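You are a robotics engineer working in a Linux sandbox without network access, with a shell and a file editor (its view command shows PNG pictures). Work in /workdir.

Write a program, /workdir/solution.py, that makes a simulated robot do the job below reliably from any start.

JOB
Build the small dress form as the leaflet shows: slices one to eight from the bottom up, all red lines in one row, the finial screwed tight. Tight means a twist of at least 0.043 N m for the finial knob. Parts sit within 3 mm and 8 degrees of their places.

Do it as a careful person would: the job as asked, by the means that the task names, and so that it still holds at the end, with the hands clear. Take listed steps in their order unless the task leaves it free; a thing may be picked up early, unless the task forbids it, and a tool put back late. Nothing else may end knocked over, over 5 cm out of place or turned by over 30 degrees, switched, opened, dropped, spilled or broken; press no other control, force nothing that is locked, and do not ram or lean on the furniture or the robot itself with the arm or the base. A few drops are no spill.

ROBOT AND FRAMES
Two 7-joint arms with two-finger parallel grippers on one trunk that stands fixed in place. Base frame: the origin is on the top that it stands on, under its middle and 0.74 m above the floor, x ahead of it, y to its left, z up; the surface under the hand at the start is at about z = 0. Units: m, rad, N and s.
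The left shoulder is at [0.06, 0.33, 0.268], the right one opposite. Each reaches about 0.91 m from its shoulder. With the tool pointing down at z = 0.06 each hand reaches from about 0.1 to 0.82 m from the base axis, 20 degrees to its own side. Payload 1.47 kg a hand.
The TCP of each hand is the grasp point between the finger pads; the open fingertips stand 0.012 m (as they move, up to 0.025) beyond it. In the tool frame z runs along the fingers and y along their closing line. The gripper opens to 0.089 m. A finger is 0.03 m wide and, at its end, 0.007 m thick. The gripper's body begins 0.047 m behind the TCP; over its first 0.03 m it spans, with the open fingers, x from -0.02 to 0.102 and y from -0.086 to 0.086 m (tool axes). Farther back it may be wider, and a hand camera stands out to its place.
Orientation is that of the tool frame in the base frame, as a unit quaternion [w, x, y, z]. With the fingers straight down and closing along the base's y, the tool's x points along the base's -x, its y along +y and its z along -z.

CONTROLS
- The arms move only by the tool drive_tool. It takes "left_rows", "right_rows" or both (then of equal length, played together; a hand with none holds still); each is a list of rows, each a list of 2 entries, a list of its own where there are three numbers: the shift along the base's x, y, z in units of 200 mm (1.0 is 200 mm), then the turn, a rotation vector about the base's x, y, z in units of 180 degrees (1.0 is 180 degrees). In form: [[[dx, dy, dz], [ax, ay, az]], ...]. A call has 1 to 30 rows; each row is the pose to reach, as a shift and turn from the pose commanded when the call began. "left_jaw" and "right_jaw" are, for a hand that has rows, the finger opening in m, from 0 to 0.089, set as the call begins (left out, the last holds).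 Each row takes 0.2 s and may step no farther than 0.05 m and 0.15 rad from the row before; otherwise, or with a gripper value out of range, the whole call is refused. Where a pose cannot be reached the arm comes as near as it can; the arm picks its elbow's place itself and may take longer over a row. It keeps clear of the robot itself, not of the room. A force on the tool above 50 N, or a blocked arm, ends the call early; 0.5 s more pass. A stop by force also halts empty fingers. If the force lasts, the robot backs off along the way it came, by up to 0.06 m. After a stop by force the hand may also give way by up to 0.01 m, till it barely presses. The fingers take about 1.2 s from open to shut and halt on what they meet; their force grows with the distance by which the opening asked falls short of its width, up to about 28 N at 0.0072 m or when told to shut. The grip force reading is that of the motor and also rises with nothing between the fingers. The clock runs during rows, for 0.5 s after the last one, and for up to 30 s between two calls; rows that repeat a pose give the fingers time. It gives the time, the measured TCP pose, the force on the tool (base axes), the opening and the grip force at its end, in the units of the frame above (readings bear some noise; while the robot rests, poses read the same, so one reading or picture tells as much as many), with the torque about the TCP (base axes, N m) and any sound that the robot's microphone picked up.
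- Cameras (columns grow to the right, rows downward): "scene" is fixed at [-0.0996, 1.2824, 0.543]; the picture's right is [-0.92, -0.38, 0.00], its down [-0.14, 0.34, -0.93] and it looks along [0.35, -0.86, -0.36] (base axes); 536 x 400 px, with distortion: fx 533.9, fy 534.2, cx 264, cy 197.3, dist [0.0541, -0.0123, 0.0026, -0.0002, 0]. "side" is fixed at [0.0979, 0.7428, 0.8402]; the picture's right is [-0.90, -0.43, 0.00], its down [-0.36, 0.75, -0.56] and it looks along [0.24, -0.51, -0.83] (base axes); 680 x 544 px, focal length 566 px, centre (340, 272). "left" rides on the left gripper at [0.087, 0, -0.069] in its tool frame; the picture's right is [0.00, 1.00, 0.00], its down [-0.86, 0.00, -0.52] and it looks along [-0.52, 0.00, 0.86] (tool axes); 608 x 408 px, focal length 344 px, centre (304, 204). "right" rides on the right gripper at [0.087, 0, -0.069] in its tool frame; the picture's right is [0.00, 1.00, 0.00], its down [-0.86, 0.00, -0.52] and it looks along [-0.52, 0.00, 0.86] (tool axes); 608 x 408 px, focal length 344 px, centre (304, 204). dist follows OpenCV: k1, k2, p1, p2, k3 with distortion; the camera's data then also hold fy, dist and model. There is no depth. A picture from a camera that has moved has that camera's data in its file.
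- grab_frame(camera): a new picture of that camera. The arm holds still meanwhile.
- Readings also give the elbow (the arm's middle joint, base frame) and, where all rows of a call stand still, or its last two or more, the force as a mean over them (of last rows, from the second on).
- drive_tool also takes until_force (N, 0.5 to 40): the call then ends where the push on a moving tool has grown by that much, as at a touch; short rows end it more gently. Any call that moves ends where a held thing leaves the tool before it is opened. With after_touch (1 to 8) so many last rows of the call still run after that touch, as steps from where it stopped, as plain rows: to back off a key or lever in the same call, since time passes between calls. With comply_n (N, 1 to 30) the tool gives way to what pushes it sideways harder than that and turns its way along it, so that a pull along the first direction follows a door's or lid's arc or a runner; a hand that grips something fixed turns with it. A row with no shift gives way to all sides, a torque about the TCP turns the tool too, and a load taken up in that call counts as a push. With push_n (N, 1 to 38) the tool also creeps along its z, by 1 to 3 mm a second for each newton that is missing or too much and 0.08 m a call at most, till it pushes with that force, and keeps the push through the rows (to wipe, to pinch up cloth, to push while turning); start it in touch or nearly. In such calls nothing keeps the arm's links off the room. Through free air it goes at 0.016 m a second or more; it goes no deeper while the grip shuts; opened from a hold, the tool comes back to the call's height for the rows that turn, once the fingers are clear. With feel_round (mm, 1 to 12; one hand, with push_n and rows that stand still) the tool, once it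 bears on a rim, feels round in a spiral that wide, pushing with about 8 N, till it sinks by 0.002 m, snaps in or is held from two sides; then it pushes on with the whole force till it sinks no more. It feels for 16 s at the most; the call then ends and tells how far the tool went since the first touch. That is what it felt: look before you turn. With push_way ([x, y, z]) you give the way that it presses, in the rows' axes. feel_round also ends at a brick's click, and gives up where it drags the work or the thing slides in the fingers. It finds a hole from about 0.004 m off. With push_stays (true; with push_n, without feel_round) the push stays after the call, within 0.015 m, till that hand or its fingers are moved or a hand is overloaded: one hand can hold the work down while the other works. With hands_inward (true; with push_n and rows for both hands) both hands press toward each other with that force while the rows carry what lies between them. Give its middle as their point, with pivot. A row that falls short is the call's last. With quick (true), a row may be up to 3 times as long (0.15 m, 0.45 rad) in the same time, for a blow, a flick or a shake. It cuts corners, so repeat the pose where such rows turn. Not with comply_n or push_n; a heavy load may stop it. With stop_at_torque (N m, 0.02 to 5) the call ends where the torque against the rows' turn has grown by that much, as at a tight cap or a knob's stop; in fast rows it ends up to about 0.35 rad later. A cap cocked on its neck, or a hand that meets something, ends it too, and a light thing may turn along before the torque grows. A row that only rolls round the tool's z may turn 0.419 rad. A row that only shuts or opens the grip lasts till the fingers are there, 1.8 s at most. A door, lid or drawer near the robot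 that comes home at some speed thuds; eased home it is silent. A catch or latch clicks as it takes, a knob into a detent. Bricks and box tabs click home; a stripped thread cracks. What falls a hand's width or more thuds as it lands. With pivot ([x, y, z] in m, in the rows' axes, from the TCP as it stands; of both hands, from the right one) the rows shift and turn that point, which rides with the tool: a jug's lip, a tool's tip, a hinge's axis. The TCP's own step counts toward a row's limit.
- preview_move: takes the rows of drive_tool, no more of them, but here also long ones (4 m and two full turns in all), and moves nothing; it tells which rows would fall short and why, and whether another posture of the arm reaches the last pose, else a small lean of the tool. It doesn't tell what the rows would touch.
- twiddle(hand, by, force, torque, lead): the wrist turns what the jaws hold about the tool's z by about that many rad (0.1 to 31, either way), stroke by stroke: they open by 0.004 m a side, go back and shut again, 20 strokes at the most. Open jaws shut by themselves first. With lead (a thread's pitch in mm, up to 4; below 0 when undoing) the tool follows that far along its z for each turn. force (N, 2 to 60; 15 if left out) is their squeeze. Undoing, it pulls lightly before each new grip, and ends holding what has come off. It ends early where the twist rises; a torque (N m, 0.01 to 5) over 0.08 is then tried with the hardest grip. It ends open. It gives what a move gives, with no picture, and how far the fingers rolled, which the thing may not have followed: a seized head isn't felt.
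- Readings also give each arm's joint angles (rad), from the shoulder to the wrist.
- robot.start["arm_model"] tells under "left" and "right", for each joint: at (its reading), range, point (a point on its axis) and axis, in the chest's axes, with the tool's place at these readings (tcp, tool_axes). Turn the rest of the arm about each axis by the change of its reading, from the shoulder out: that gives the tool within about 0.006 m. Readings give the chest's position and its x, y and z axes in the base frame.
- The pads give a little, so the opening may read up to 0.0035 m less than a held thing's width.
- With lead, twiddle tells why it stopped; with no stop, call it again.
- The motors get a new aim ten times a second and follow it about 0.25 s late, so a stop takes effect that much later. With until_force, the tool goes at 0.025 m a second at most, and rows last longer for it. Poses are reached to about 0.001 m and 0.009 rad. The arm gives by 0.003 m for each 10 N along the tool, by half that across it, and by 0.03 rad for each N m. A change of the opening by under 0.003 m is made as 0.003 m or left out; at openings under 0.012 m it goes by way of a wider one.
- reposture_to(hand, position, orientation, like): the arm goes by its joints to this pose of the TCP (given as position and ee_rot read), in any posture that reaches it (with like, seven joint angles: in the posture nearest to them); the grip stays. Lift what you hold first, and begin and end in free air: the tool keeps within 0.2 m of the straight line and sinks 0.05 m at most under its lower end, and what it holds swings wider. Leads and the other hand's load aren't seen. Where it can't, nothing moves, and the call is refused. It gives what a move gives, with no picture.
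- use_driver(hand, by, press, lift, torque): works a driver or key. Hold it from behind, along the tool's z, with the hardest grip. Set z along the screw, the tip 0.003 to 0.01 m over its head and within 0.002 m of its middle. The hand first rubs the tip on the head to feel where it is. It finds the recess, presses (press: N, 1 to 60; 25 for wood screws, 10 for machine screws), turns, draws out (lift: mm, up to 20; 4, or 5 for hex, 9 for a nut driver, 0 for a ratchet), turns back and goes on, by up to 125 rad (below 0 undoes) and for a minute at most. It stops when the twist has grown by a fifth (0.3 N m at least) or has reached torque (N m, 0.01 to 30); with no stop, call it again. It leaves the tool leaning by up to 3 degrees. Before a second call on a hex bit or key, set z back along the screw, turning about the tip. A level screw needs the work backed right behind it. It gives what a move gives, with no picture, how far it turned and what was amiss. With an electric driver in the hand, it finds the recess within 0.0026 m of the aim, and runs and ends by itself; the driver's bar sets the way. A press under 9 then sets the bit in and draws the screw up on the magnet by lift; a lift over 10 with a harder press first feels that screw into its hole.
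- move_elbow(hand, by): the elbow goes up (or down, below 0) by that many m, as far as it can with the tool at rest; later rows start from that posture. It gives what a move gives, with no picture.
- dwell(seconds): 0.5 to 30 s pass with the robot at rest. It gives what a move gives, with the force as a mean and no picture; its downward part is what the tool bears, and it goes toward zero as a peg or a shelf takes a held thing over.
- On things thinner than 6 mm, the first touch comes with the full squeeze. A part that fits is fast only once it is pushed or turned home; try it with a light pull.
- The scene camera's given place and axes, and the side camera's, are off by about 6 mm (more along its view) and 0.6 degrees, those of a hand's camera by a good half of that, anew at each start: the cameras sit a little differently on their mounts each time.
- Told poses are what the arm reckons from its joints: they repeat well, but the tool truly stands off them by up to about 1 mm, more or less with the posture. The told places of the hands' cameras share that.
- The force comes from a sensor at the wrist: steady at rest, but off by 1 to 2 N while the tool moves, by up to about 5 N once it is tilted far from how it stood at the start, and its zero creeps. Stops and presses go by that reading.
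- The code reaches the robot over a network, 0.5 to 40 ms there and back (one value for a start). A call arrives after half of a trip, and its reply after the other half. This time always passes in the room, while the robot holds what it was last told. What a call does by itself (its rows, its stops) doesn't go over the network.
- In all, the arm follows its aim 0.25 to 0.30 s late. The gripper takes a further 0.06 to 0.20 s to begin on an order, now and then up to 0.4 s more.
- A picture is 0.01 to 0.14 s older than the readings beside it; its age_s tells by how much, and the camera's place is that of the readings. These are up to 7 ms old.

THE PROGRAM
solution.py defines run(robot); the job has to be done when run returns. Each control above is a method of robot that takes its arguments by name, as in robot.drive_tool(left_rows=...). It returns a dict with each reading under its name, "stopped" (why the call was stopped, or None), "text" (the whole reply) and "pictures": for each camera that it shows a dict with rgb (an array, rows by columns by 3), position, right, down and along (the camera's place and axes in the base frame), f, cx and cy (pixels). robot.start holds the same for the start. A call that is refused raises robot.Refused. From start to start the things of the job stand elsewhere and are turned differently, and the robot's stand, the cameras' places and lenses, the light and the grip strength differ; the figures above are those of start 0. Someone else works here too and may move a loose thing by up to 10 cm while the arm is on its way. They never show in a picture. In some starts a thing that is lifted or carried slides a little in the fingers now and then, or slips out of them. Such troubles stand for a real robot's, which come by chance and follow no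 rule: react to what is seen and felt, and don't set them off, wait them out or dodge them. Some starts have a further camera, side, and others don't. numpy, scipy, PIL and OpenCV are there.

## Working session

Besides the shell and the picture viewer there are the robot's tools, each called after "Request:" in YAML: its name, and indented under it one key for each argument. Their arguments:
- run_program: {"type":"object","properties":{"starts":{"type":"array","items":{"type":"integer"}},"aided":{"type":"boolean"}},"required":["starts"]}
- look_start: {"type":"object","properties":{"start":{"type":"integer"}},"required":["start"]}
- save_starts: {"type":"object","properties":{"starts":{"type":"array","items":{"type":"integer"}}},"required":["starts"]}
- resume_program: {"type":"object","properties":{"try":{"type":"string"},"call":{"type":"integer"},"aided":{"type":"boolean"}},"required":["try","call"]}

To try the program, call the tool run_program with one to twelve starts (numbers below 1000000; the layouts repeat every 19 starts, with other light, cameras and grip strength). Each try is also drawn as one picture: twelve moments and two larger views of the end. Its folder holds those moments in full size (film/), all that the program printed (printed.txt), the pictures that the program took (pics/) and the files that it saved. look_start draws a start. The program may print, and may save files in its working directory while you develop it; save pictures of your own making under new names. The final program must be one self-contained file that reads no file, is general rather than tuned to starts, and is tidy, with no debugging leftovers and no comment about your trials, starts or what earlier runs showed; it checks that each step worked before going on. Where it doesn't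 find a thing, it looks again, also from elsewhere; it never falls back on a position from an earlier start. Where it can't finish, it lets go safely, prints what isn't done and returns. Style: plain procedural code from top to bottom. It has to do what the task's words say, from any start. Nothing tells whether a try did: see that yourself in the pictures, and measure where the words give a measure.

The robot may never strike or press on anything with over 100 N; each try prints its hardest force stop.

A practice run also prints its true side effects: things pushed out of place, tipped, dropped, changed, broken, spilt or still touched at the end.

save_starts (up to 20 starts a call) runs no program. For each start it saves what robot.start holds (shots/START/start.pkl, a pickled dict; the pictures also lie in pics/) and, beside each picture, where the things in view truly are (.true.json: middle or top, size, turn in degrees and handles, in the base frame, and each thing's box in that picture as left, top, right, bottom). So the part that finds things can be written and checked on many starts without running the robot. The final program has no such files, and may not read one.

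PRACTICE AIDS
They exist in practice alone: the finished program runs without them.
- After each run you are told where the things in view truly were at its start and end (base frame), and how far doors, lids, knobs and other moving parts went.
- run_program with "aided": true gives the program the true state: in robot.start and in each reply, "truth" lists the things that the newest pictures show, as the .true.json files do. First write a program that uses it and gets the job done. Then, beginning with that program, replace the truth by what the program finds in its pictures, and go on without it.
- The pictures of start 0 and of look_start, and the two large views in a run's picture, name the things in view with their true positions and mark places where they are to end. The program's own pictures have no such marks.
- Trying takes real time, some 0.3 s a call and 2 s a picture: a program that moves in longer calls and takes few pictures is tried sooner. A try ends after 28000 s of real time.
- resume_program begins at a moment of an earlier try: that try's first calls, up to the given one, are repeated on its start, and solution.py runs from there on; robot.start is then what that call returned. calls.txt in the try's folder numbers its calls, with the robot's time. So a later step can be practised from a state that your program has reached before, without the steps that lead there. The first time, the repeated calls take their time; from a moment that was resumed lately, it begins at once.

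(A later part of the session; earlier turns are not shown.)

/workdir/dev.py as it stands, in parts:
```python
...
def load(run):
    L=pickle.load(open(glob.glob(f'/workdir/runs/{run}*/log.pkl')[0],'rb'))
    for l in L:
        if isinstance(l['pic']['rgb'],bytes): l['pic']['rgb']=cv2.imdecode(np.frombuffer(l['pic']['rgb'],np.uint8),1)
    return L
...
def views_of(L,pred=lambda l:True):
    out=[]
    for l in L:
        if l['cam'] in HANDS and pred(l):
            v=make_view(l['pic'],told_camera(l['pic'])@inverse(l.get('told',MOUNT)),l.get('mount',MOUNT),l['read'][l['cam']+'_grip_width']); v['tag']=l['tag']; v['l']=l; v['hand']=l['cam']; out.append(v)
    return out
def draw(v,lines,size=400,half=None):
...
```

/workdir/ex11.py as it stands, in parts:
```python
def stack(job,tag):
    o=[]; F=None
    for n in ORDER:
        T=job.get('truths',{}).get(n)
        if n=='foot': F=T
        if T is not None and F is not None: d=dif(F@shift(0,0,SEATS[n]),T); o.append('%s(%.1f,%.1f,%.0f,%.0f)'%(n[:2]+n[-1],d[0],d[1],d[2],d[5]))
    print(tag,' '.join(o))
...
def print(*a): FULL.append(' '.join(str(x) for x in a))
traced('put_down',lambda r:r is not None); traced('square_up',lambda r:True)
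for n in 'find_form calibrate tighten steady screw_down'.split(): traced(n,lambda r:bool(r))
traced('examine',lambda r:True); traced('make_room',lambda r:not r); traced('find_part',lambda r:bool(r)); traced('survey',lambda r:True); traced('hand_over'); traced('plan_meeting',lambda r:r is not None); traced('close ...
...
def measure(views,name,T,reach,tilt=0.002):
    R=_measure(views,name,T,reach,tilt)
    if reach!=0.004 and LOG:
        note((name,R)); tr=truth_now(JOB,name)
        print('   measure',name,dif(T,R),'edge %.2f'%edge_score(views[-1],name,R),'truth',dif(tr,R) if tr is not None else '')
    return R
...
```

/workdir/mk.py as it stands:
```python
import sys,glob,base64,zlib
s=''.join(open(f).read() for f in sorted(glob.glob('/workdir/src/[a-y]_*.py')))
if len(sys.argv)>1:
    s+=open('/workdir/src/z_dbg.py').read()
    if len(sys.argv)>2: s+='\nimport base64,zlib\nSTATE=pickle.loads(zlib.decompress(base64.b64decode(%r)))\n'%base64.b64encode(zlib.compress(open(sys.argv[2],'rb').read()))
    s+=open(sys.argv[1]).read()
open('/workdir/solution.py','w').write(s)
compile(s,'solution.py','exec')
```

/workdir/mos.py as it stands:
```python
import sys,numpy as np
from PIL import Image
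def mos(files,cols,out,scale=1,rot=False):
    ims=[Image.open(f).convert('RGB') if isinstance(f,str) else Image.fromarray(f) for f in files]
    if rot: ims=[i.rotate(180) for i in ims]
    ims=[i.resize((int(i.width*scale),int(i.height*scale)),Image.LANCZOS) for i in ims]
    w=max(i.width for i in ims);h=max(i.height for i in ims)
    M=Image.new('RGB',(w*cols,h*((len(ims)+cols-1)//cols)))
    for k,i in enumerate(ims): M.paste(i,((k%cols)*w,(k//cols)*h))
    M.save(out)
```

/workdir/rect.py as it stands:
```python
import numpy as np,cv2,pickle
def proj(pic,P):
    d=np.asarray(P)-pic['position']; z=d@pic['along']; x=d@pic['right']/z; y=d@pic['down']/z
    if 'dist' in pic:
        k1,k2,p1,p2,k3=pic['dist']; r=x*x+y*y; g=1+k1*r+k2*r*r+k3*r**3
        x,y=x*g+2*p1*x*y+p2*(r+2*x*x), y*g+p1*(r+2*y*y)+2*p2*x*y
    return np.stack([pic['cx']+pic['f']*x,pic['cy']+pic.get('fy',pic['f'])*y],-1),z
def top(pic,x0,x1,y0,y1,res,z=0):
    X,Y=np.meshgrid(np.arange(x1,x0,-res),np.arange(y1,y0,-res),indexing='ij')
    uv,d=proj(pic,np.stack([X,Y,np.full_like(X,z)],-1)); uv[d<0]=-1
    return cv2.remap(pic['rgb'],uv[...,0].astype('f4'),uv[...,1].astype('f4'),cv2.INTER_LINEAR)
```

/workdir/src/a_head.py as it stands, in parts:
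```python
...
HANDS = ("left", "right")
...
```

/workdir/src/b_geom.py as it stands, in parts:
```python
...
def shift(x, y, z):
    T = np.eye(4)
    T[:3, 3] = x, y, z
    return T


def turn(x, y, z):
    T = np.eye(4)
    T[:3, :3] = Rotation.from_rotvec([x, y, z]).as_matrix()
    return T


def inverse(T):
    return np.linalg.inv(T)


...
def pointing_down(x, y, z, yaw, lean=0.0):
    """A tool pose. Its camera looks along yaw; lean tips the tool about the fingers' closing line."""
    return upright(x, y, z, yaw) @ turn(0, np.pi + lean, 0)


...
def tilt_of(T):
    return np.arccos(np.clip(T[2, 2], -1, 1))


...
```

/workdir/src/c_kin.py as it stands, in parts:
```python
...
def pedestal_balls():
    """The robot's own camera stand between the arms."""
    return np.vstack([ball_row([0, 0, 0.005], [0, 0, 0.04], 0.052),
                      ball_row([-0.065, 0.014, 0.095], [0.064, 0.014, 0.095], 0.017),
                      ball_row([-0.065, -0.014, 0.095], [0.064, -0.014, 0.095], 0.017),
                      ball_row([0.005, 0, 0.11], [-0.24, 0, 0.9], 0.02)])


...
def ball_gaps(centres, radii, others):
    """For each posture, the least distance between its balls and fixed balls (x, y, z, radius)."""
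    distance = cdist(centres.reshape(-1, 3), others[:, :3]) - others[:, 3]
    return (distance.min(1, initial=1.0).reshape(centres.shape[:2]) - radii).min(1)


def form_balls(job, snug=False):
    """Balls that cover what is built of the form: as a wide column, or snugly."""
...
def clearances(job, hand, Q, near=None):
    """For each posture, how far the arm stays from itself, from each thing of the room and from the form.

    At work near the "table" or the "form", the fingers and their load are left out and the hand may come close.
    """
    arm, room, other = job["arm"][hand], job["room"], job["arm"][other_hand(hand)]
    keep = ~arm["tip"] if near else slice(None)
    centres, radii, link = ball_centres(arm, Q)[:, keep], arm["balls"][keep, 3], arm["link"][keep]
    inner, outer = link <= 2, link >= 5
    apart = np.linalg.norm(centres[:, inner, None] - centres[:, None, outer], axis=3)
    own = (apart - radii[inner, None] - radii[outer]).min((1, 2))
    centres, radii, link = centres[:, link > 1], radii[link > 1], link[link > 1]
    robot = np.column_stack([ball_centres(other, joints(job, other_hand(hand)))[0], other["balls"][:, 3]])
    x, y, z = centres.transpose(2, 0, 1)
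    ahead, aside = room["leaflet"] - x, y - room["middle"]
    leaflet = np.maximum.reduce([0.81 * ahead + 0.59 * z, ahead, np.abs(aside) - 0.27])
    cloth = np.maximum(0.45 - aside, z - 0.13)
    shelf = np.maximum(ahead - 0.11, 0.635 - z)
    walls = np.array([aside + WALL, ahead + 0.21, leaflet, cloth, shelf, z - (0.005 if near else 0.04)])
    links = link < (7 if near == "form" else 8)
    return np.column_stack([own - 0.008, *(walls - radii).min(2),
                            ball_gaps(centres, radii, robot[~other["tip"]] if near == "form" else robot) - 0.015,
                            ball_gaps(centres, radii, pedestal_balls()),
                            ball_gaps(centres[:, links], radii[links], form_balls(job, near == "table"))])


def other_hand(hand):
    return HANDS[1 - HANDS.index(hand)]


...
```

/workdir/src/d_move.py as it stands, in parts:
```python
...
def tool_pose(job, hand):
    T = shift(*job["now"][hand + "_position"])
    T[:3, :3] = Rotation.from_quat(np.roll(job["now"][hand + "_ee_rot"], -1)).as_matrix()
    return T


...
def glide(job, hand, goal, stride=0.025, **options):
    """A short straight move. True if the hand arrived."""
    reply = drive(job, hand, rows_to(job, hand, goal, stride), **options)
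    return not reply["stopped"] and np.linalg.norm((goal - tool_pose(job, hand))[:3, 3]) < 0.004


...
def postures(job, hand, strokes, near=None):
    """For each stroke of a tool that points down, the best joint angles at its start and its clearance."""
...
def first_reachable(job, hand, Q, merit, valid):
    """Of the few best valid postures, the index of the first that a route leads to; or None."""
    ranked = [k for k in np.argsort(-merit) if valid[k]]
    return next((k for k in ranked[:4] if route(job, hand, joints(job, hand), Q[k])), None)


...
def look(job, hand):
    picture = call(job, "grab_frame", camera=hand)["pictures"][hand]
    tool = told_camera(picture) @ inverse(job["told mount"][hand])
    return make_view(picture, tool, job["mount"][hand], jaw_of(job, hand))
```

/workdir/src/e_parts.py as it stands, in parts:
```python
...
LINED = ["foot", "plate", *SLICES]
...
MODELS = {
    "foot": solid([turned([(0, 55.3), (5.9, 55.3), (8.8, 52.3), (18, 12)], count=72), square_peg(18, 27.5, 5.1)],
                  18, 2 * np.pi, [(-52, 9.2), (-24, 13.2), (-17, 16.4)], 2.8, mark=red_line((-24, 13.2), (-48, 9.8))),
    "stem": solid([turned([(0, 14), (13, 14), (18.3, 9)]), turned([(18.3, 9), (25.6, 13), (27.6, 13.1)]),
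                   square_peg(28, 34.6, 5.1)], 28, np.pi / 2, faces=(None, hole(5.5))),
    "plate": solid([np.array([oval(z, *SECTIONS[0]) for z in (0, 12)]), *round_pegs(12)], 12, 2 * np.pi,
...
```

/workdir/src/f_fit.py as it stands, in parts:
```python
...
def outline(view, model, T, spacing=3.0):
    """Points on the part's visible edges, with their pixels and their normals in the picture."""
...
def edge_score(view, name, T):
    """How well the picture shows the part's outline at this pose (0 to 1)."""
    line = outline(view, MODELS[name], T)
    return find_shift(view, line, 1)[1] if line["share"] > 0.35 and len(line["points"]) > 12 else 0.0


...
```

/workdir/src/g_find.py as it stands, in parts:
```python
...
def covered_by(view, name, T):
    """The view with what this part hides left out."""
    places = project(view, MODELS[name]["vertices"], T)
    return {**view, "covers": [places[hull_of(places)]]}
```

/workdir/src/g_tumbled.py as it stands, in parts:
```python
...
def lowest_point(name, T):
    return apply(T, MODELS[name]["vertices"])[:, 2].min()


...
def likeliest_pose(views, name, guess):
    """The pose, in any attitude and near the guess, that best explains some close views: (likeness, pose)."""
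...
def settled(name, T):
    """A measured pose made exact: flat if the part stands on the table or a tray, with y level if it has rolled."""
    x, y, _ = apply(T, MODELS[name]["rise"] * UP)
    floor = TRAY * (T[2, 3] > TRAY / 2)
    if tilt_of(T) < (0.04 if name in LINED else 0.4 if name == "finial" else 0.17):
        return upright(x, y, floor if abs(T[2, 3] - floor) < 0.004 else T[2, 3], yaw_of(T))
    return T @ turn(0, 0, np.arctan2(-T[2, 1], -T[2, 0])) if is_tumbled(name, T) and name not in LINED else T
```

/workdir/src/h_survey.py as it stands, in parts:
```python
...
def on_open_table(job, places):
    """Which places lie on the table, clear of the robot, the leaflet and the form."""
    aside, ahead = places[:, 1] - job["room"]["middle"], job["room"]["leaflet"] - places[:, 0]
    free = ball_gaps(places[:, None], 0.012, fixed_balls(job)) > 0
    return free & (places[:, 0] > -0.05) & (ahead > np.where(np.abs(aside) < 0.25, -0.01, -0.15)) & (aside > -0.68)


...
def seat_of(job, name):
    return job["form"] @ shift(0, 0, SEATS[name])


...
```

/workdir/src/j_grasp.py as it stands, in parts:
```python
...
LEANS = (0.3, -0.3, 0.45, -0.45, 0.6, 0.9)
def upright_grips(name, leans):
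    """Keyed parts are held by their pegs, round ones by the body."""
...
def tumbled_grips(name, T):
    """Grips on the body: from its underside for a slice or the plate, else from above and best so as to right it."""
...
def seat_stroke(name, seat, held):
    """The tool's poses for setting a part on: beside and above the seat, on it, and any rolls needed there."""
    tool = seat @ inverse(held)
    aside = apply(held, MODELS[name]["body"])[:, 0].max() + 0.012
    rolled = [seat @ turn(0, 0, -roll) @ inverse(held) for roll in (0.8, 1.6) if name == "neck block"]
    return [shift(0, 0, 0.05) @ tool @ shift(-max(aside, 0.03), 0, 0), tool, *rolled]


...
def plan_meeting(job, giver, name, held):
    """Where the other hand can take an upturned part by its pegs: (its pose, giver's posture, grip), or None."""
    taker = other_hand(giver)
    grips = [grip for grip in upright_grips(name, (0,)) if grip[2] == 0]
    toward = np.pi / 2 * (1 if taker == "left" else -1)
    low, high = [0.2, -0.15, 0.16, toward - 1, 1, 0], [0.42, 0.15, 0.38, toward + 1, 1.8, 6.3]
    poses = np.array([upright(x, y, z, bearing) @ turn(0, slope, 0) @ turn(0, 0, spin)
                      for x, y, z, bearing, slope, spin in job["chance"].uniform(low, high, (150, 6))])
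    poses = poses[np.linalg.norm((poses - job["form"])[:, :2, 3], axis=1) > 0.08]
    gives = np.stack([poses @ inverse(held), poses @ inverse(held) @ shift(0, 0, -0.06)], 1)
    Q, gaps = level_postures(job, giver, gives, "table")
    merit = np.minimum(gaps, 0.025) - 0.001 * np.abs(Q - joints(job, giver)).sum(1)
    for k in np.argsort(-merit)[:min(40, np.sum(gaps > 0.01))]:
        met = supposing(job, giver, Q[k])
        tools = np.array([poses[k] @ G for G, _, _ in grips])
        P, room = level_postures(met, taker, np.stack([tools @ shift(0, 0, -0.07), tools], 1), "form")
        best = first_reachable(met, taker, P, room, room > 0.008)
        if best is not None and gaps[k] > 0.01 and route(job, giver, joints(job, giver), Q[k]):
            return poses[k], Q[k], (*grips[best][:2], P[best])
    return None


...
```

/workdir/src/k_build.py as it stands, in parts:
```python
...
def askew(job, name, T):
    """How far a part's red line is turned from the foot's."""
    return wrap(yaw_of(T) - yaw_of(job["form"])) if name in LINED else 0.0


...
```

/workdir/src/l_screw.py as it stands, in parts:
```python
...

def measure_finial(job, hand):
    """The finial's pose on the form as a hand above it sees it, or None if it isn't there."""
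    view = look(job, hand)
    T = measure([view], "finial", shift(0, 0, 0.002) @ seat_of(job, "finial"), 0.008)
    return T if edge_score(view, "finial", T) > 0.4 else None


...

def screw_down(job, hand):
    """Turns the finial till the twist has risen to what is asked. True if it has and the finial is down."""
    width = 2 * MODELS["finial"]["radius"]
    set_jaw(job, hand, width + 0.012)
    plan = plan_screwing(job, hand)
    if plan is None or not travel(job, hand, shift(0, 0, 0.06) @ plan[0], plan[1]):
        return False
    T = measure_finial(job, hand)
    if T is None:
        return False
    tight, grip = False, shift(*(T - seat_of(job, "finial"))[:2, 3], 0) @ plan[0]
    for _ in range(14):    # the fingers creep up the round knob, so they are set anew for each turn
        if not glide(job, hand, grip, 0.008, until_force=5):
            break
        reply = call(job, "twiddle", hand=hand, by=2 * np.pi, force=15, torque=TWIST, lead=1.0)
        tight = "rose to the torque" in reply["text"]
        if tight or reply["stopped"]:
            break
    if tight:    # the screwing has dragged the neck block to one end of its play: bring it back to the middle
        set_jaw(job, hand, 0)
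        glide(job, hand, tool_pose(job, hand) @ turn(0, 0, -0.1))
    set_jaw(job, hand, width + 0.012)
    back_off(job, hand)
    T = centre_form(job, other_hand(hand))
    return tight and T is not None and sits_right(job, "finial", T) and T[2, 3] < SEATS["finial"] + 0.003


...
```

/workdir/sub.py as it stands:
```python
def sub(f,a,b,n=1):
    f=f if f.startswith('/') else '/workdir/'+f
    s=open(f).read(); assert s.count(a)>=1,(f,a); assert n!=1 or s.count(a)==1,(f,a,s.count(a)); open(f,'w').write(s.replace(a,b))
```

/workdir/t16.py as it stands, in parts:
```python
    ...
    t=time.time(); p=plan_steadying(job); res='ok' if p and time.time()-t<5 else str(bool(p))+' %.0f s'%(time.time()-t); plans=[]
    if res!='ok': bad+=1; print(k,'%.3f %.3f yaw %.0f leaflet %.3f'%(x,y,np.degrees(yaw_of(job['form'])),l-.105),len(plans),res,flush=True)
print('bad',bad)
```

View /workdir/v/a.png

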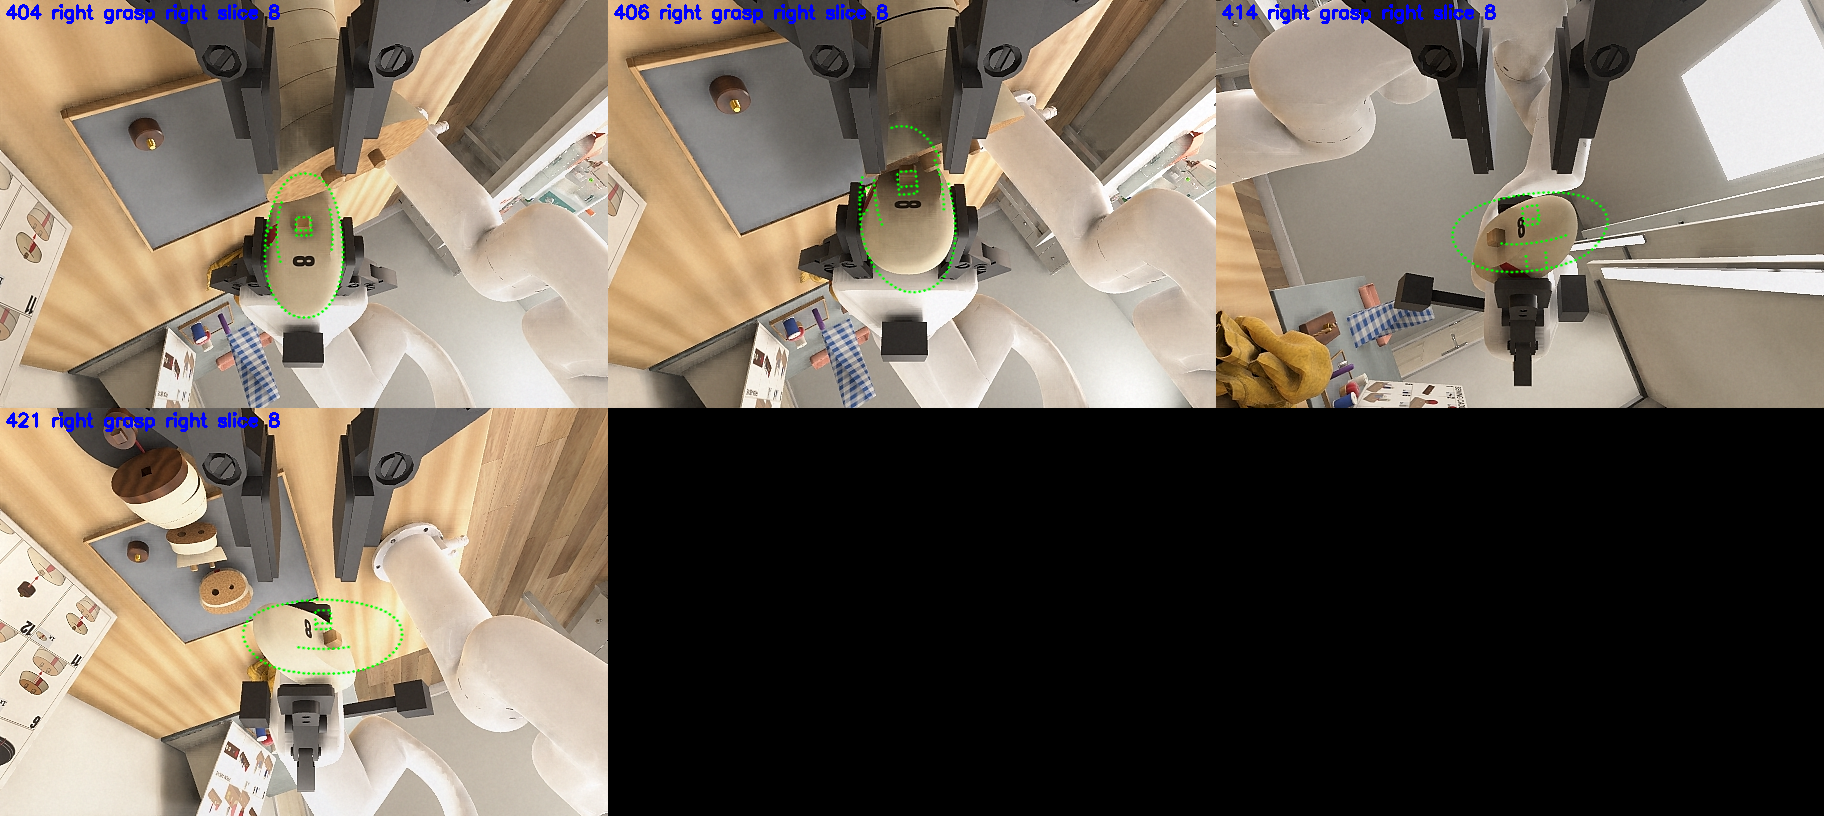

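```bash
cd /workdir && cat > t25.py <<'E'
from dev import *
L=load('041_start132'); V=views_of(L)
S=pickle.load(open('runs/041_start132/st_slice8.pkl','rb'))
vs=[v for v in V if 433<=v['l']['n']<=438]
print([(v['l']['n'],v['tag']) for v in vs])
job={**S,'now':dict(vs[-1]['l']['read']),'chance':np.random.default_rng(0),'tried grips':[],'tried ways':[],'sightings':[]}
g=shift(0.186,0.042,0.02)@turn(np.pi,0,0)
score,T=likeliest_pose(vs,'slice 8',g); print(score,T.round(3),np.degrees(tilt_of(T)))
pickle.dump((job,T,vs[0]),open('t25.pkl','wb'))
grips=tumbled_grips('slice 8',T); print(len(grips))
for hand in HANDS:
    tools=np.array([T@G for G,_,_ in grips])
    Q,gaps=postures(job,hand,np.stack([tools@shift(0,0,-0.07),tools],1),'table')
    print(hand,np.sort(gaps)[::-1][:10].round(3))
    for k in np.argsort(-gaps)[:3]: print(tools[k][:3,2].round(2),tools[k][:3,0].round(2),clearances(job,hand,Q[k:k+1],'table').round(3))
mos([draw(v,outline(v,MODELS['slice 8'],T),400,120) for v in vs],3,'v/a.png')
E
python3 t25.py
```

```text
[(434, 'close_views '), (436, 'close_views '), (438, 'close_views ')]
1.5018793995216442 [[ 0.146 -0.848  0.509  0.179]
 [-0.989 -0.126  0.075  0.04 ]
 [ 0.001 -0.515 -0.857  0.023]
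 [ 0.     0.     0.     1.   ]] 149.00705286703425
36
left [-0.001 -0.001 -0.001 -0.001 -0.006 -0.006 -0.006 -0.006 -0.012 -0.012]
[ 0.53 -0.17 -0.83] [ 0.02 -0.98  0.21] [[0.042 0.634 0.558 0.384 0.09  0.245 0.085 0.165 0.006 0.151]]
[ 0.53 -0.17 -0.83] [ 0.02 -0.98  0.21] [[0.042 0.634 0.558 0.384 0.09  0.245 0.085 0.165 0.006 0.151]]
[ 0.53 -0.17 -0.83] [-0.02  0.98 -0.21] [[0.042 0.677 0.558 0.384 0.09  0.245 0.085 0.204 0.006 0.151]]
right [-0.047 -0.047 -0.048 -0.048 -0.05  -0.05  -0.05  -0.05  -0.055 -0.055]
[ 0.38  0.54 -0.75] [-0.37  0.83  0.41] [[ 0.066  0.237  0.538  0.362  0.392  0.244  0.076  0.008 -0.012  0.119]]
[ 0.38  0.54 -0.75] [-0.37  0.83  0.41] [[ 0.066  0.237  0.538  0.362  0.392  0.244  0.076  0.008 -0.012  0.119]]
[ 0.4   0.5  -0.77] [ 0.35 -0.86 -0.37] [[ 0.062  0.238  0.541  0.363  0.429  0.244  0.078  0.007 -0.017  0.12 ]]
```

View /workdir/v/a.png

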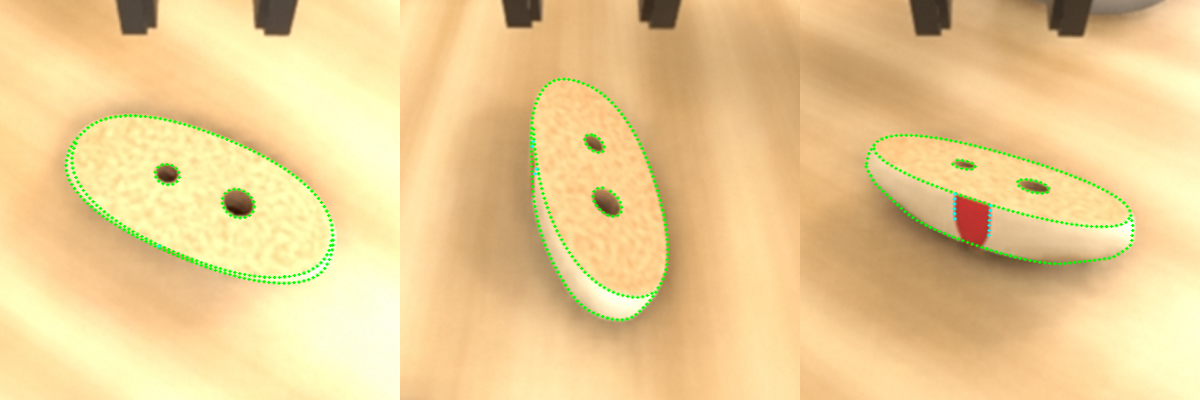

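```bash
cd /workdir && python3 - <<'E'
from sub import sub
sub('src/c_kin.py','''    At work near the "table" or the "form", the fingers and their load are left out and the hand may come close.
''','''    At work near the "table", the "form" or the other "hand", the fingers and their load are left out.
''')
sub('src/c_kin.py','''    links = link < (7 if near == "form" else 8)
    return np.column_stack([own - 0.008, *(walls - radii).min(2),
                            ball_gaps(centres, radii, robot[~other["tip"]] if near == "form" else robot) - 0.015,
                            ball_gaps(centres, radii, pedestal_balls()),
''','''    links = link < (7 if near == "form" else 8)
    robot = robot[~other["tip"]] if near in ("form", "hand") else robot
    return np.column_stack([own - 0.008, *(walls - radii).min(2), ball_gaps(centres, radii, robot) - 0.015,
                            ball_gaps(centres, radii, pedestal_balls()),
''')
sub('src/j_grasp.py','''    poses = poses[np.linalg.norm((poses - job["form"])[:, :2, 3], axis=1) > 0.08]
''','''    poses = poses[ball_gaps(poses[:, None, :3, 3], 0.09, form_balls(job)) > 0]
''')
sub('src/j_grasp.py','''np.stack([tools @ shift(0, 0, -0.07), tools], 1), "form")
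        best = first_reachable(met''','''np.stack([tools @ shift(0, 0, -0.07), tools], 1), "hand")
        best = first_reachable(met''')
sub('src/j_grasp.py','uniform(low, high, (150, 6))','uniform(low, high, (200, 6))')
E
grep -n '"form")' src/*.py | cut -c1-170
cat > t26.py <<'E'
from dev import *
import sys
# hand-over planning with a tall form, on many layouts
rng=np.random.default_rng(1)
for d in sorted(glob.glob('runs/041_*')):
    f=d+'/st_slice8.pkl'; S=pickle.load(open(f,'rb')); L=pickle.load(open(d+'/log.pkl','rb'))
    now=[l for l in L if l['n']>S['n']][0]['read']; out=[]
    for giver in HANDS:
        job={**S,'now':dict(now),'chance':rng,'tried grips':[],'tried ways':[],'sightings':[]}
        for h,side in zip(HANDS,(1,-1)):
            for x,y,z in ((0.36, 0.42, 0.28), (0.3, 0.36, 0.3), (0.4, 0.32, 0.3)):
                (Q,),(g,)=postures(job,h,[[pointing_down(x,np.clip(job['room']['middle']+side*y,-.55,.58),z,np.pi)]])
                if g>0.002: job['now'][h+'_joint angles']=Q; break
        for yaw in (0,np.pi):
            held=inverse(turn(np.pi,0,0)@pointing_down(0,0,0.018,yaw)); t=time.process_time()
            p=plan_meeting(job,giver,'slice 8',held)
            out.append('%s %.1fs'%(p and (p[0]-job['form'])[:3,3].round(2),time.process_time()-t))
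    print(d[-3:],job['form'][:2,3].round(2),*out)
E
export OMP_NUM_THREADS=1 OPENBLAS_NUM_THREADS=1; python3 t26.py
```

```text
src/j_grasp.py:115:        gaps = np.minimum(gaps, postures(job, hand, strokes, "form")[1].reshape(len(served), -1).max(1))
src/k_build.py:81:        Q, gaps = postures(job, hand, strokes, "form")
src/l_screw.py:19:    Q, gaps = postures(job, hand, strokes, "form")
src/l_screw.py:29:        Q, gaps = level_postures(job, hand, np.stack([tools @ shift(0, 0, -0.085), tools], 1), "form")
118 [0.28 0.21] [ 0.1  -0.08  0.34] 1.2s [ 0.09 -0.18  0.27] 1.1s [-0.02 -0.25  0.29] 1.1s [-0.06 -0.3   0.33] 1.2s
128 [0.25 0.02] [0.02 0.1  0.29] 0.9s [0.06 0.11 0.37] 0.8s [ 0.07 -0.14  0.38] 0.8s [ 0.12 -0.14  0.31] 0.8s
129 [0.34 0.11] [-0.    0.03  0.32] 1.0s [ 0.06 -0.    0.32] 0.9s [-0.04 -0.18  0.35] 1.0s [-0.14 -0.09  0.33] 1.6s
130 [0.32 0.22] [ 0.08 -0.18  0.31] 1.3s [ 0.03 -0.08  0.36] 1.3s [-0.02 -0.26  0.34] 1.2s [ 0.03 -0.12  0.35] 1.3s
131 [0.33 0.17] [-0.07 -0.06  0.34] 1.2s [ 0.06 -0.08  0.31] 1.4s [-0.09 -0.24  0.34] 1.5s [-0.07 -0.31  0.31] 1.6s
132 [ 0.36 -0.  ] [0.05 0.13 0.33] 0.9s [-0.16  0.15  0.36] 1.0s [-0.13 -0.15  0.37] 0.9s [ 0.   -0.08  0.38] 0.8s
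133 [0.34 0.16] [ 0.01 -0.06  0.37] 1.1s [ 0.07 -0.12  0.35] 1.0s [ 0.04 -0.2   0.38] 0.9s [ 0.04 -0.26  0.35] 1.0s
134 [ 0.28 -0.09] [0.02 0.24 0.31] 0.8s [0.11 0.22 0.36] 0.9s [ 0.12 -0.05  0.36] 0.9s [-0.    0.01  0.32] 0.9s
135 [0.38 0.21] [-0.1  -0.09  0.34] 1.6s [ 0.02 -0.14  0.34] 1.3s [-0.02 -0.19  0.38] 1.2s [-0.03 -0.19  0.34] 1.2s
136 [0.24 0.16] [ 0.16 -0.01  0.29] 1.1s [ 0.12 -0.04  0.29] 1.1s [ 0.15 -0.17  0.33] 1.1s [ 0.06 -0.09  0.37] 1.0s
137 [0.28 0.21] [ 0.1  -0.21  0.37] 1.2s [ 0.14 -0.17  0.29] 1.2s [ 0.11 -0.14  0.37] 1.3s [ 0.02 -0.29  0.25] 1.5s
138 [ 0.37 -0.  ] [-0.06  0.08  0.33] 0.8s [-0.01  0.09  0.35] 0.9s [ 0.04 -0.08  0.38] 0.8s [ 0.02 -0.08  0.33] 0.8s
```

```bash
cd /workdir && python3 - <<'E'
from sub import sub
sub('src/j_grasp.py','''    poses = poses[ball_gaps(poses[:, None, :3, 3], 0.09, form_balls(job)) > 0]
''','''    poses = poses[np.linalg.norm((poses - job["form"])[:, :2, 3], axis=1) > 0.14]
''')
E
export OMP_NUM_THREADS=1 OPENBLAS_NUM_THREADS=1
cat > t27.py <<'E'
from dev import *
import sys
rng=np.random.default_rng(int(sys.argv[1]))
res=[]
def parked(S,now):
    job={**S,'now':dict(now),'chance':rng,'tried grips':[],'tried ways':[],'sightings':[]}
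    for h,side in zip(HANDS,(1,-1)):
        for x,y,z in ((0.36, 0.42, 0.28), (0.3, 0.36, 0.3), (0.4, 0.32, 0.3)):
            (Q,),(g,)=postures(job,h,[[pointing_down(x,np.clip(job['room']['middle']+side*y,-.55,.58),z,np.pi)]])
            if g>0.002: job['now'][h+'_joint angles']=Q; break
    return job
for d in sorted(glob.glob('runs/041_*')):
    L=pickle.load(open(d+'/log.pkl','rb'))
    for name in ('stem','slice 3','slice 6','slice 8','neck block','finial'):
        f=d+'/st_%s.pkl'%name.replace(' ','')
        if not os.path.exists(f): continue
        S=pickle.load(open(f,'rb')); job=parked(S,[l for l in L if l['n']>S['n']][0]['read'])
        for k in range(5):
            while True:
                r=rng.uniform(0.06+MODELS[name]['radius']*0.6,0.28); a=rng.uniform(0,6.3); p=job['form'][:3,3]+[r*np.cos(a),r*np.sin(a),0.01]
                if on_open_table(job,p[None])[0] and p[0]<job['room']['leaflet']-0.01: break
            kind=rng.integers(2)
            if kind==0: R=np.eye(4)
            elif name in LINED: R=turn(np.pi+rng.choice([-1,1])*(0.54 if name=='slice 8' else 0.3),0,0)
            else: R=turn(0,np.pi/2,0)
            T=turn(0,0,rng.uniform(0,6.3))@R; T[:3,3]=0; T=shift(*p[:2],-lowest_point(name,T))@T; T=settled(name,T)
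            best=-1
            for hand in HANDS:
                for leans in ([LEANS] if kind else [(0,),LEANS]):
                    if best>0: break
                    grips=tumbled_grips(name,T) if kind else upright_grips(name,leans)
                    tools=np.array([T@G for G,_,_ in grips])
                    best=max(best,postures(job,hand,np.stack([tools@shift(0,0,-0.07),tools],1),'table')[1].max())
            res.append((name,kind,best>0))
            if best<=0: print(d[-3:],name,kind,'r %.3f'%r,p[:2].round(3),'leaflet %.3f'%(job['room']['leaflet']-p[0]),'gap %.3f'%best,flush=True)
for name in ('stem','slice 3','slice 6','slice 8','neck block','finial'):
    print(name,*['%d/%d'%(sum(not ok for n,k,ok in res if n==name and k==kind),sum(1 for n,k,ok in res if n==name and k==kind)) for kind in (0,1)])
E
(python3 t26.py > t26.txt &) ; timeout 560 python3 t27.py 1; cat t26.txt
```

```text
133 slice 6 1 r 0.253 [0.142 0.321] leaflet 0.333 gap -0.028
133 finial 1 r 0.072 [0.41  0.166] leaflet 0.065 gap -0.001
137 slice 8 1 r 0.211 [0.083 0.129] leaflet 0.428 gap -0.016
137 slice 8 1 r 0.133 [0.145 0.227] leaflet 0.366 gap -0.004
137 slice 8 1 r 0.105 [0.345 0.293] leaflet 0.166 gap -0.033
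stem 0/37 0/23
slice 3 0/33 0/27
slice 6 0/23 1/37
slice 8 0/29 3/31
neck block 0/25 0/30
finial 0/25 1/30
118 [0.28 0.21] [ 0.02 -0.16  0.35] 1.3s [ 0.12 -0.1   0.26] 2.1s [ 0.13 -0.2   0.34] 1.0s [-0.01 -0.16  0.27] 1.1s
128 [0.25 0.02] [0.15 0.04 0.29] 1.0s [ 0.13 -0.08  0.27] 0.5s [ 0.04 -0.14  0.32] 0.5s [ 0.1  -0.13  0.31] 0.6s
129 [0.34 0.11] [-0.03 -0.21  0.37] 0.7s [ 0.02 -0.16  0.35] 0.9s [-0.01 -0.18  0.36] 0.7s [-0.11 -0.22  0.33] 0.7s
130 [0.32 0.22] [ 0.08 -0.18  0.37] 1.1s [ 0.1  -0.19  0.28] 1.2s [ 0.06 -0.15  0.28] 1.0s [ 0.04 -0.18  0.29] 1.2s
131 [0.33 0.17] [ 0.08 -0.12  0.27] 0.9s [ 0.01 -0.3   0.33] 0.9s [-0.01 -0.19  0.38] 0.9s [-0.07 -0.18  0.33] 1.0s
132 [ 0.36 -0.  ] [0.   0.14 0.32] 0.6s [-0.16  0.14  0.34] 0.6s [-0.11 -0.1   0.25] 0.4s [-0.12 -0.1   0.25] 0.5s
133 [0.34 0.16] [ 0.01 -0.18  0.32] 1.0s [ 0.08 -0.19  0.37] 0.8s [-0.12 -0.28  0.36] 0.9s [-0.13 -0.29  0.31] 2.4s
134 [ 0.28 -0.09] [0.07 0.21 0.31] 0.6s [0.01 0.24 0.32] 0.9s [0.09 0.13 0.37] 0.7s [0.13 0.08 0.32] 0.7s
135 [0.38 0.21] [-0.09 -0.13  0.37] 1.5s [ 0.03 -0.22  0.37] 1.2s [ 0.02 -0.21  0.37] 1.1s [-0.13 -0.16  0.38] 1.3s
136 [0.24 0.16] [ 0.16 -0.11  0.37] 1.0s [ 0.13 -0.11  0.3 ] 1.3s [ 0.02 -0.24  0.29] 0.9s [ 0.09 -0.23  0.33] 0.9s
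137 [0.28 0.21] [ 0.11 -0.16  0.34] 1.3s [ 0.12 -0.12  0.24] 1.2s [-0.07 -0.32  0.38] 1.5s [ 0.1  -0.2   0.37] 1.1s
138 [ 0.37 -0.  ] [-0.08  0.13  0.35] 0.5s [-0.17  0.13  0.29] 0.7s [-0.06 -0.14  0.38] 0.4s [-0.11 -0.13  0.3 ] 1.1s
```

```bash
cd /workdir && cat > t28.py <<'E'
from dev import *
truth={118:-2,128:-6,129:-3,130:-2,131:0,133:-2,134:-1,135:-1,136:-4,137:-1,138:0}
ims=[]
for s,t in truth.items():
    L=load('041_start%d'%s); V=[v for v in views_of(L) if 'screw_down' in v['tag']]
    S=pickle.load(open('runs/041_start%d/st_finial.pkl'%s,'rb')); out=[]
    for v in V:
        F=v['l']['fits'][-1][1]
        for cover in (0,1):
            w=v
            if cover:
                w=covered_by(v,'neck block',seat_of(S,'neck block')); w['covers']+=covered_by(v,'finial',F)['covers']
            T=measure([w],'slice 8',seat_of(S,'slice 8'),0.006)
            out.append('%.1f(%.2f)'%(np.degrees(askew(S,'slice 8',T)),edge_score(w,'slice 8',T)))
        out.append('|')
    ims.append(draw(v,outline(v,MODELS['slice 8'],T),400))
    print(s,t,*out)
mos(ims,4,'v/a.png')
E
python3 t28.py
```

```text
118 -2 -0.0(0.46) -0.1(0.60) | -2.4(0.57) -2.5(0.67) | -2.3(0.55) -2.3(0.65) |
128 -6 -0.1(0.58) -0.1(0.68) | -5.0(0.49) -5.0(0.61) |
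129 -3 1.4(0.53) 1.4(0.69) | -1.8(0.54) -1.8(0.68) | -1.6(0.53) -1.6(0.69) | -1.7(0.51) -1.7(0.68) |
130 -2 3.8(0.48) 1.1(0.62) | -2.2(0.55) -2.2(0.70) | -2.2(0.55) -2.2(0.69) | -1.9(0.55) -1.9(0.69) |
131 0 0.6(0.47) 1.1(0.57) | -0.3(0.58) -0.5(0.71) |
133 -2 0.4(0.45) 1.2(0.59) | -1.4(0.59) -1.4(0.75) |
134 -1 1.1(0.54) 1.2(0.67) | -0.9(0.54) -0.9(0.67) | -0.8(0.54) -0.9(0.67) |
135 -1 1.3(0.50) 1.2(0.67) | -1.1(0.55) -1.3(0.69) | -1.0(0.55) -1.1(0.70) | -1.2(0.53) -1.3(0.69) |
136 -4 1.6(0.49) 1.6(0.69) | -3.5(0.55) -3.3(0.60) | -3.2(0.56) -3.1(0.62) | -3.4(0.56) -3.4(0.61) |
137 -1 0.1(0.47) 0.1(0.62) | -1.7(0.54) -1.7(0.65) | -1.5(0.51) -1.6(0.64) | -1.6(0.52) -1.6(0.65) |
138 0 3.2(0.52) 3.2(0.66) | 0.7(0.57) 0.7(0.66) | 0.6(0.55) 0.6(0.64) |
```

View /workdir/v/a.png

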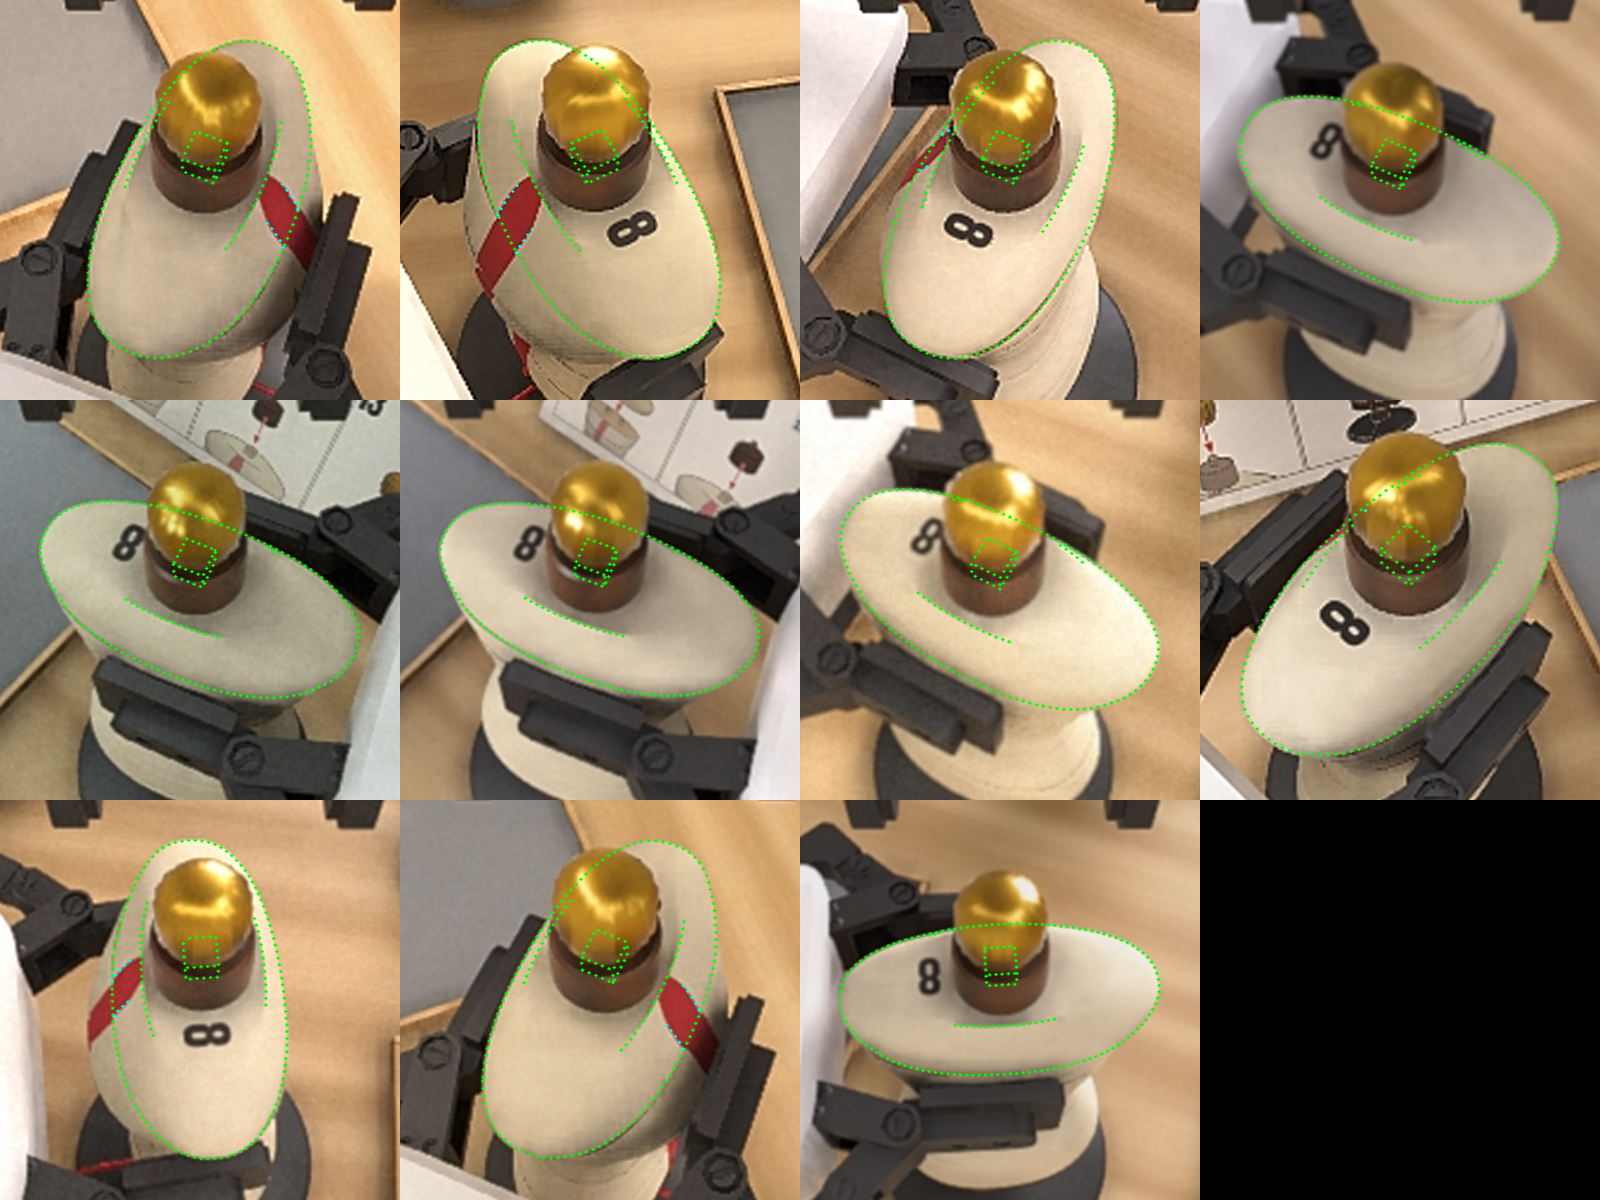

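```bash
cd /workdir && python3 - <<'E'
from sub import sub
s=open('src/l_screw.py').read()
a=s.index('def measure_finial'); b=s.index('def screw_down')
s=s[:a]+'''def measure_finial(job, view):
    """The finial's pose on the form as a view from above shows it, or None if it isn't there."""
    T = measure([view], "finial", shift(0, 0, 0.002) @ seat_of(job, "finial"), 0.008)
    return T if edge_score(view, "finial", T) > 0.4 else None


def centre_form(job, holder):
    """The steadying hand brings the top back to the foot's middle and red line. Gives the finial's pose, or None."""
    form = job["form"]
    for _ in range(3):
        view = look(job, other_hand(holder))
        T = measure_finial(job, view)
        if T is None or np.linalg.norm((form - T)[:2, 3]) > 0.006:
            break
        skew = askew(job, "slice 8", measure([view], "slice 8", seat_of(job, "slice 8"), 0.006))
        if np.linalg.norm((form - T)[:2, 3]) < 0.001 and abs(skew) < 0.04:
            break
        back = shift(*0.7 * (form - T)[:2, 3], 0) @ form @ turn(0, 0, np.clip(-0.5 * skew, -0.04, 0.04))
        glide(job, holder, back @ inverse(form) @ tool_pose(job, holder), 0.001)
    return T


'''+s[b:]
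s=s.replace('''    T = measure_finial(job, hand)
    if T is None:
        return False''','''    T = measure_finial(job, look(job, hand))
    if T is None:
        return False''')
open('src/l_screw.py','w').write(s)
E
tail -22 ex16.py; grep -n "finial -> True" runs/041_start128/full.txt | tail -2; sed -n 440,470p runs/041_start128/calls.txt | head -0; grep -c . runs/041_start128/calls.txt; grep -n "refused" runs/041_start128/full.txt | head -3; python3 mk.py ex16.py runs/041_start128/st_finial.pkl
```

```text
    return R
_new_job=new_job
def new_job(robot):
    global JOB
    JOB=_new_job(robot); return JOB
_add_part=add_part
def add_part(job,name):
    pickle.dump({k:v for k,v in job.items() if k in('arm','room','form','top','told mount','mount','n')}|{'sightings':[(a,b,c) for a,b,c,d in job['sightings']]},open('st_%s.pkl'%name.replace(' ',''),'wb'))
    return _add_part(job,name)
_run=run
def run(robot):
    try: _run(robot); say(FULL[-1],'t%.0f'%JOB['now']['time'],'calls',JOB['n'],'cpu %.0f'%time.process_time(),'lower',sum('lower' in l for l in FULL),'left tool',sum('left the tool' in l for l in FULL),'travel fails',sum('travel' in l and 'False' in l for l in FULL),'leant',sum('leant' in l for l in FULL),'staged',sum('put_down' in l for l in FULL))
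    finally: savelog(); open('full.txt','w').write('\n'.join(FULL))

def run(robot):
    global JOB
    job={'robot':robot,'now':dict(robot.start),'chance':np.random.default_rng(0),'shut':dict.fromkeys(HANDS,False),'tried grips':[],'tried ways':[],**STATE,'sightings':[],'top':'finial'}
    JOB=job
    say(tighten(job))
    for hand in HANDS: park(job,hand)
    say([l for l in FULL if 'measure' in l])
    savelog(); open('full.txt','w').write('\n'.join(FULL))
451:#468 t605 is_seated finial -> True
452:#468 t605 add_part finial -> True
501
```

Request:
resume_program:
  try: "041_start128"
  call: 468
  aided: false

```text
start 128: the program ran to its end; ended at 833 s after 37 calls; force stops 0; side effects: none; picture: runs/042_start128/film.png
truly, at the start (base frame, m): dress form foot middle [0.254, 0.015, 0.015], turned 24.0 degrees; turned stem middle [0.054, -0.158, 0.018], turned -131.0 degrees; oval plate middle [0.172, 0.173, 0.016], turned -90.0 degrees; thigh slice middle [0.277, -0.164, 0.019], turned -89.0 degrees; hip slice middle [0.345, 0.297, 0.019], turned -97.0 degrees; high hip slice middle [0.357, -0.292, 0.019], turned -84.0 degrees; waist slice middle [0.242, 0.148, 0.019], turned -90.0 degrees; midriff slice middle [0.267, -0.288, 0.019], turned -87.0 degrees; bust slice middle [0.068, 0.197, 0.013], turned 18.0 degrees; chest slice middle [0.357, -0.168, 0.019], turned -91.0 degrees; shoulder slice middle [0.2, 0.29, 0.019], turned -142.0 degrees; neck block middle [0.315, 0.182, 0.018], turned 114.0 degrees; finial knob middle [0.168, -0.203, 0.017], turned -51.0 degrees; dress form leaflet middle [0.529, -0.001, 0.133], turned -89.0 degrees; slice tray middle [0.257, 0.235, 0.005], turned -90.0 degrees; stem tray middle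 [0.273, -0.226, 0.005], turned -93.0 degrees
truly, at the end (base frame, m): dress form foot middle [0.254, 0.015, 0.015], turned 24.0 degrees; turned stem middle [0.254, 0.015, 0.036], turned -158.0 degrees; oval plate middle [0.254, 0.016, 0.056], turned 22.0 degrees; thigh slice middle [0.254, 0.017, 0.071], turned 22.0 degrees; hip slice middle [0.254, 0.017, 0.089], turned 21.0 degrees; high hip slice middle [0.254, 0.016, 0.107], turned 22.0 degrees; waist slice middle [0.255, 0.015, 0.124], turned 22.0 degrees; midriff slice middle [0.256, 0.012, 0.142], turned 24.0 degrees; bust slice middle [0.257, 0.011, 0.16], turned 25.0 degrees; chest slice middle [0.257, 0.011, 0.178], turned 24.0 degrees; shoulder slice middle [0.255, 0.015, 0.196], turned 22.0 degrees; neck block middle [0.255, 0.015, 0.213], turned 23.0 degrees; finial knob middle [0.255, 0.015, 0.228], turned -56.0 degrees; yellow t-shirt middle [0.241, 0.557, 0.032], its own corners (two of the hem, then the upper outer ends) [[0.237, 0.636, 0.001], [0.245, 0.564, 0.001], [0.143, 0.508, 0.001], [0.318, 0.612, 0.001]], the middle of its top edge [0.218, 0.473, 0.005], 20% lying open; stem tray middle [0.273, -0.226, 0.005], turned -93.0 degrees; slice tray middle [0.257, 0.235, 0.005], turned -90.0 degrees
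True
['#450 t612 measure_torso right -> [0.254 0.015 -0.000 y23 t0]', '   measure finial [-1.2  1.3  1.8 -0.  -0.  -0. ] edge 0.64 truth ', '   measure finial [-0.4  1.2  0.4  0.   0.   0. ] edge 0.66 truth ', '   measure slice 8 [-0.3  1.4  0.1 -0.  -0.  -5. ] edge 0.46 truth ', '   measure finial [-0.1  0.1  0.6  0.   0.   0. ] edge 0.66 truth ', '   measure slice 8 [-0.1  0.5  0.4 -0.  -0.  -2.5] edge 0.48 truth ', '   measure finial [ 0.1 -0.   0.4 -0.   0.   0. ] edge 0.64 truth ', '   measure slice 8 [ 0.2  0.3  0.4 -0.  -0.  -1.6] edge 0.48 truth ', '#482 t831 measure_torso right -> [0.255 0.015 -0.000 y24 t0]']
```

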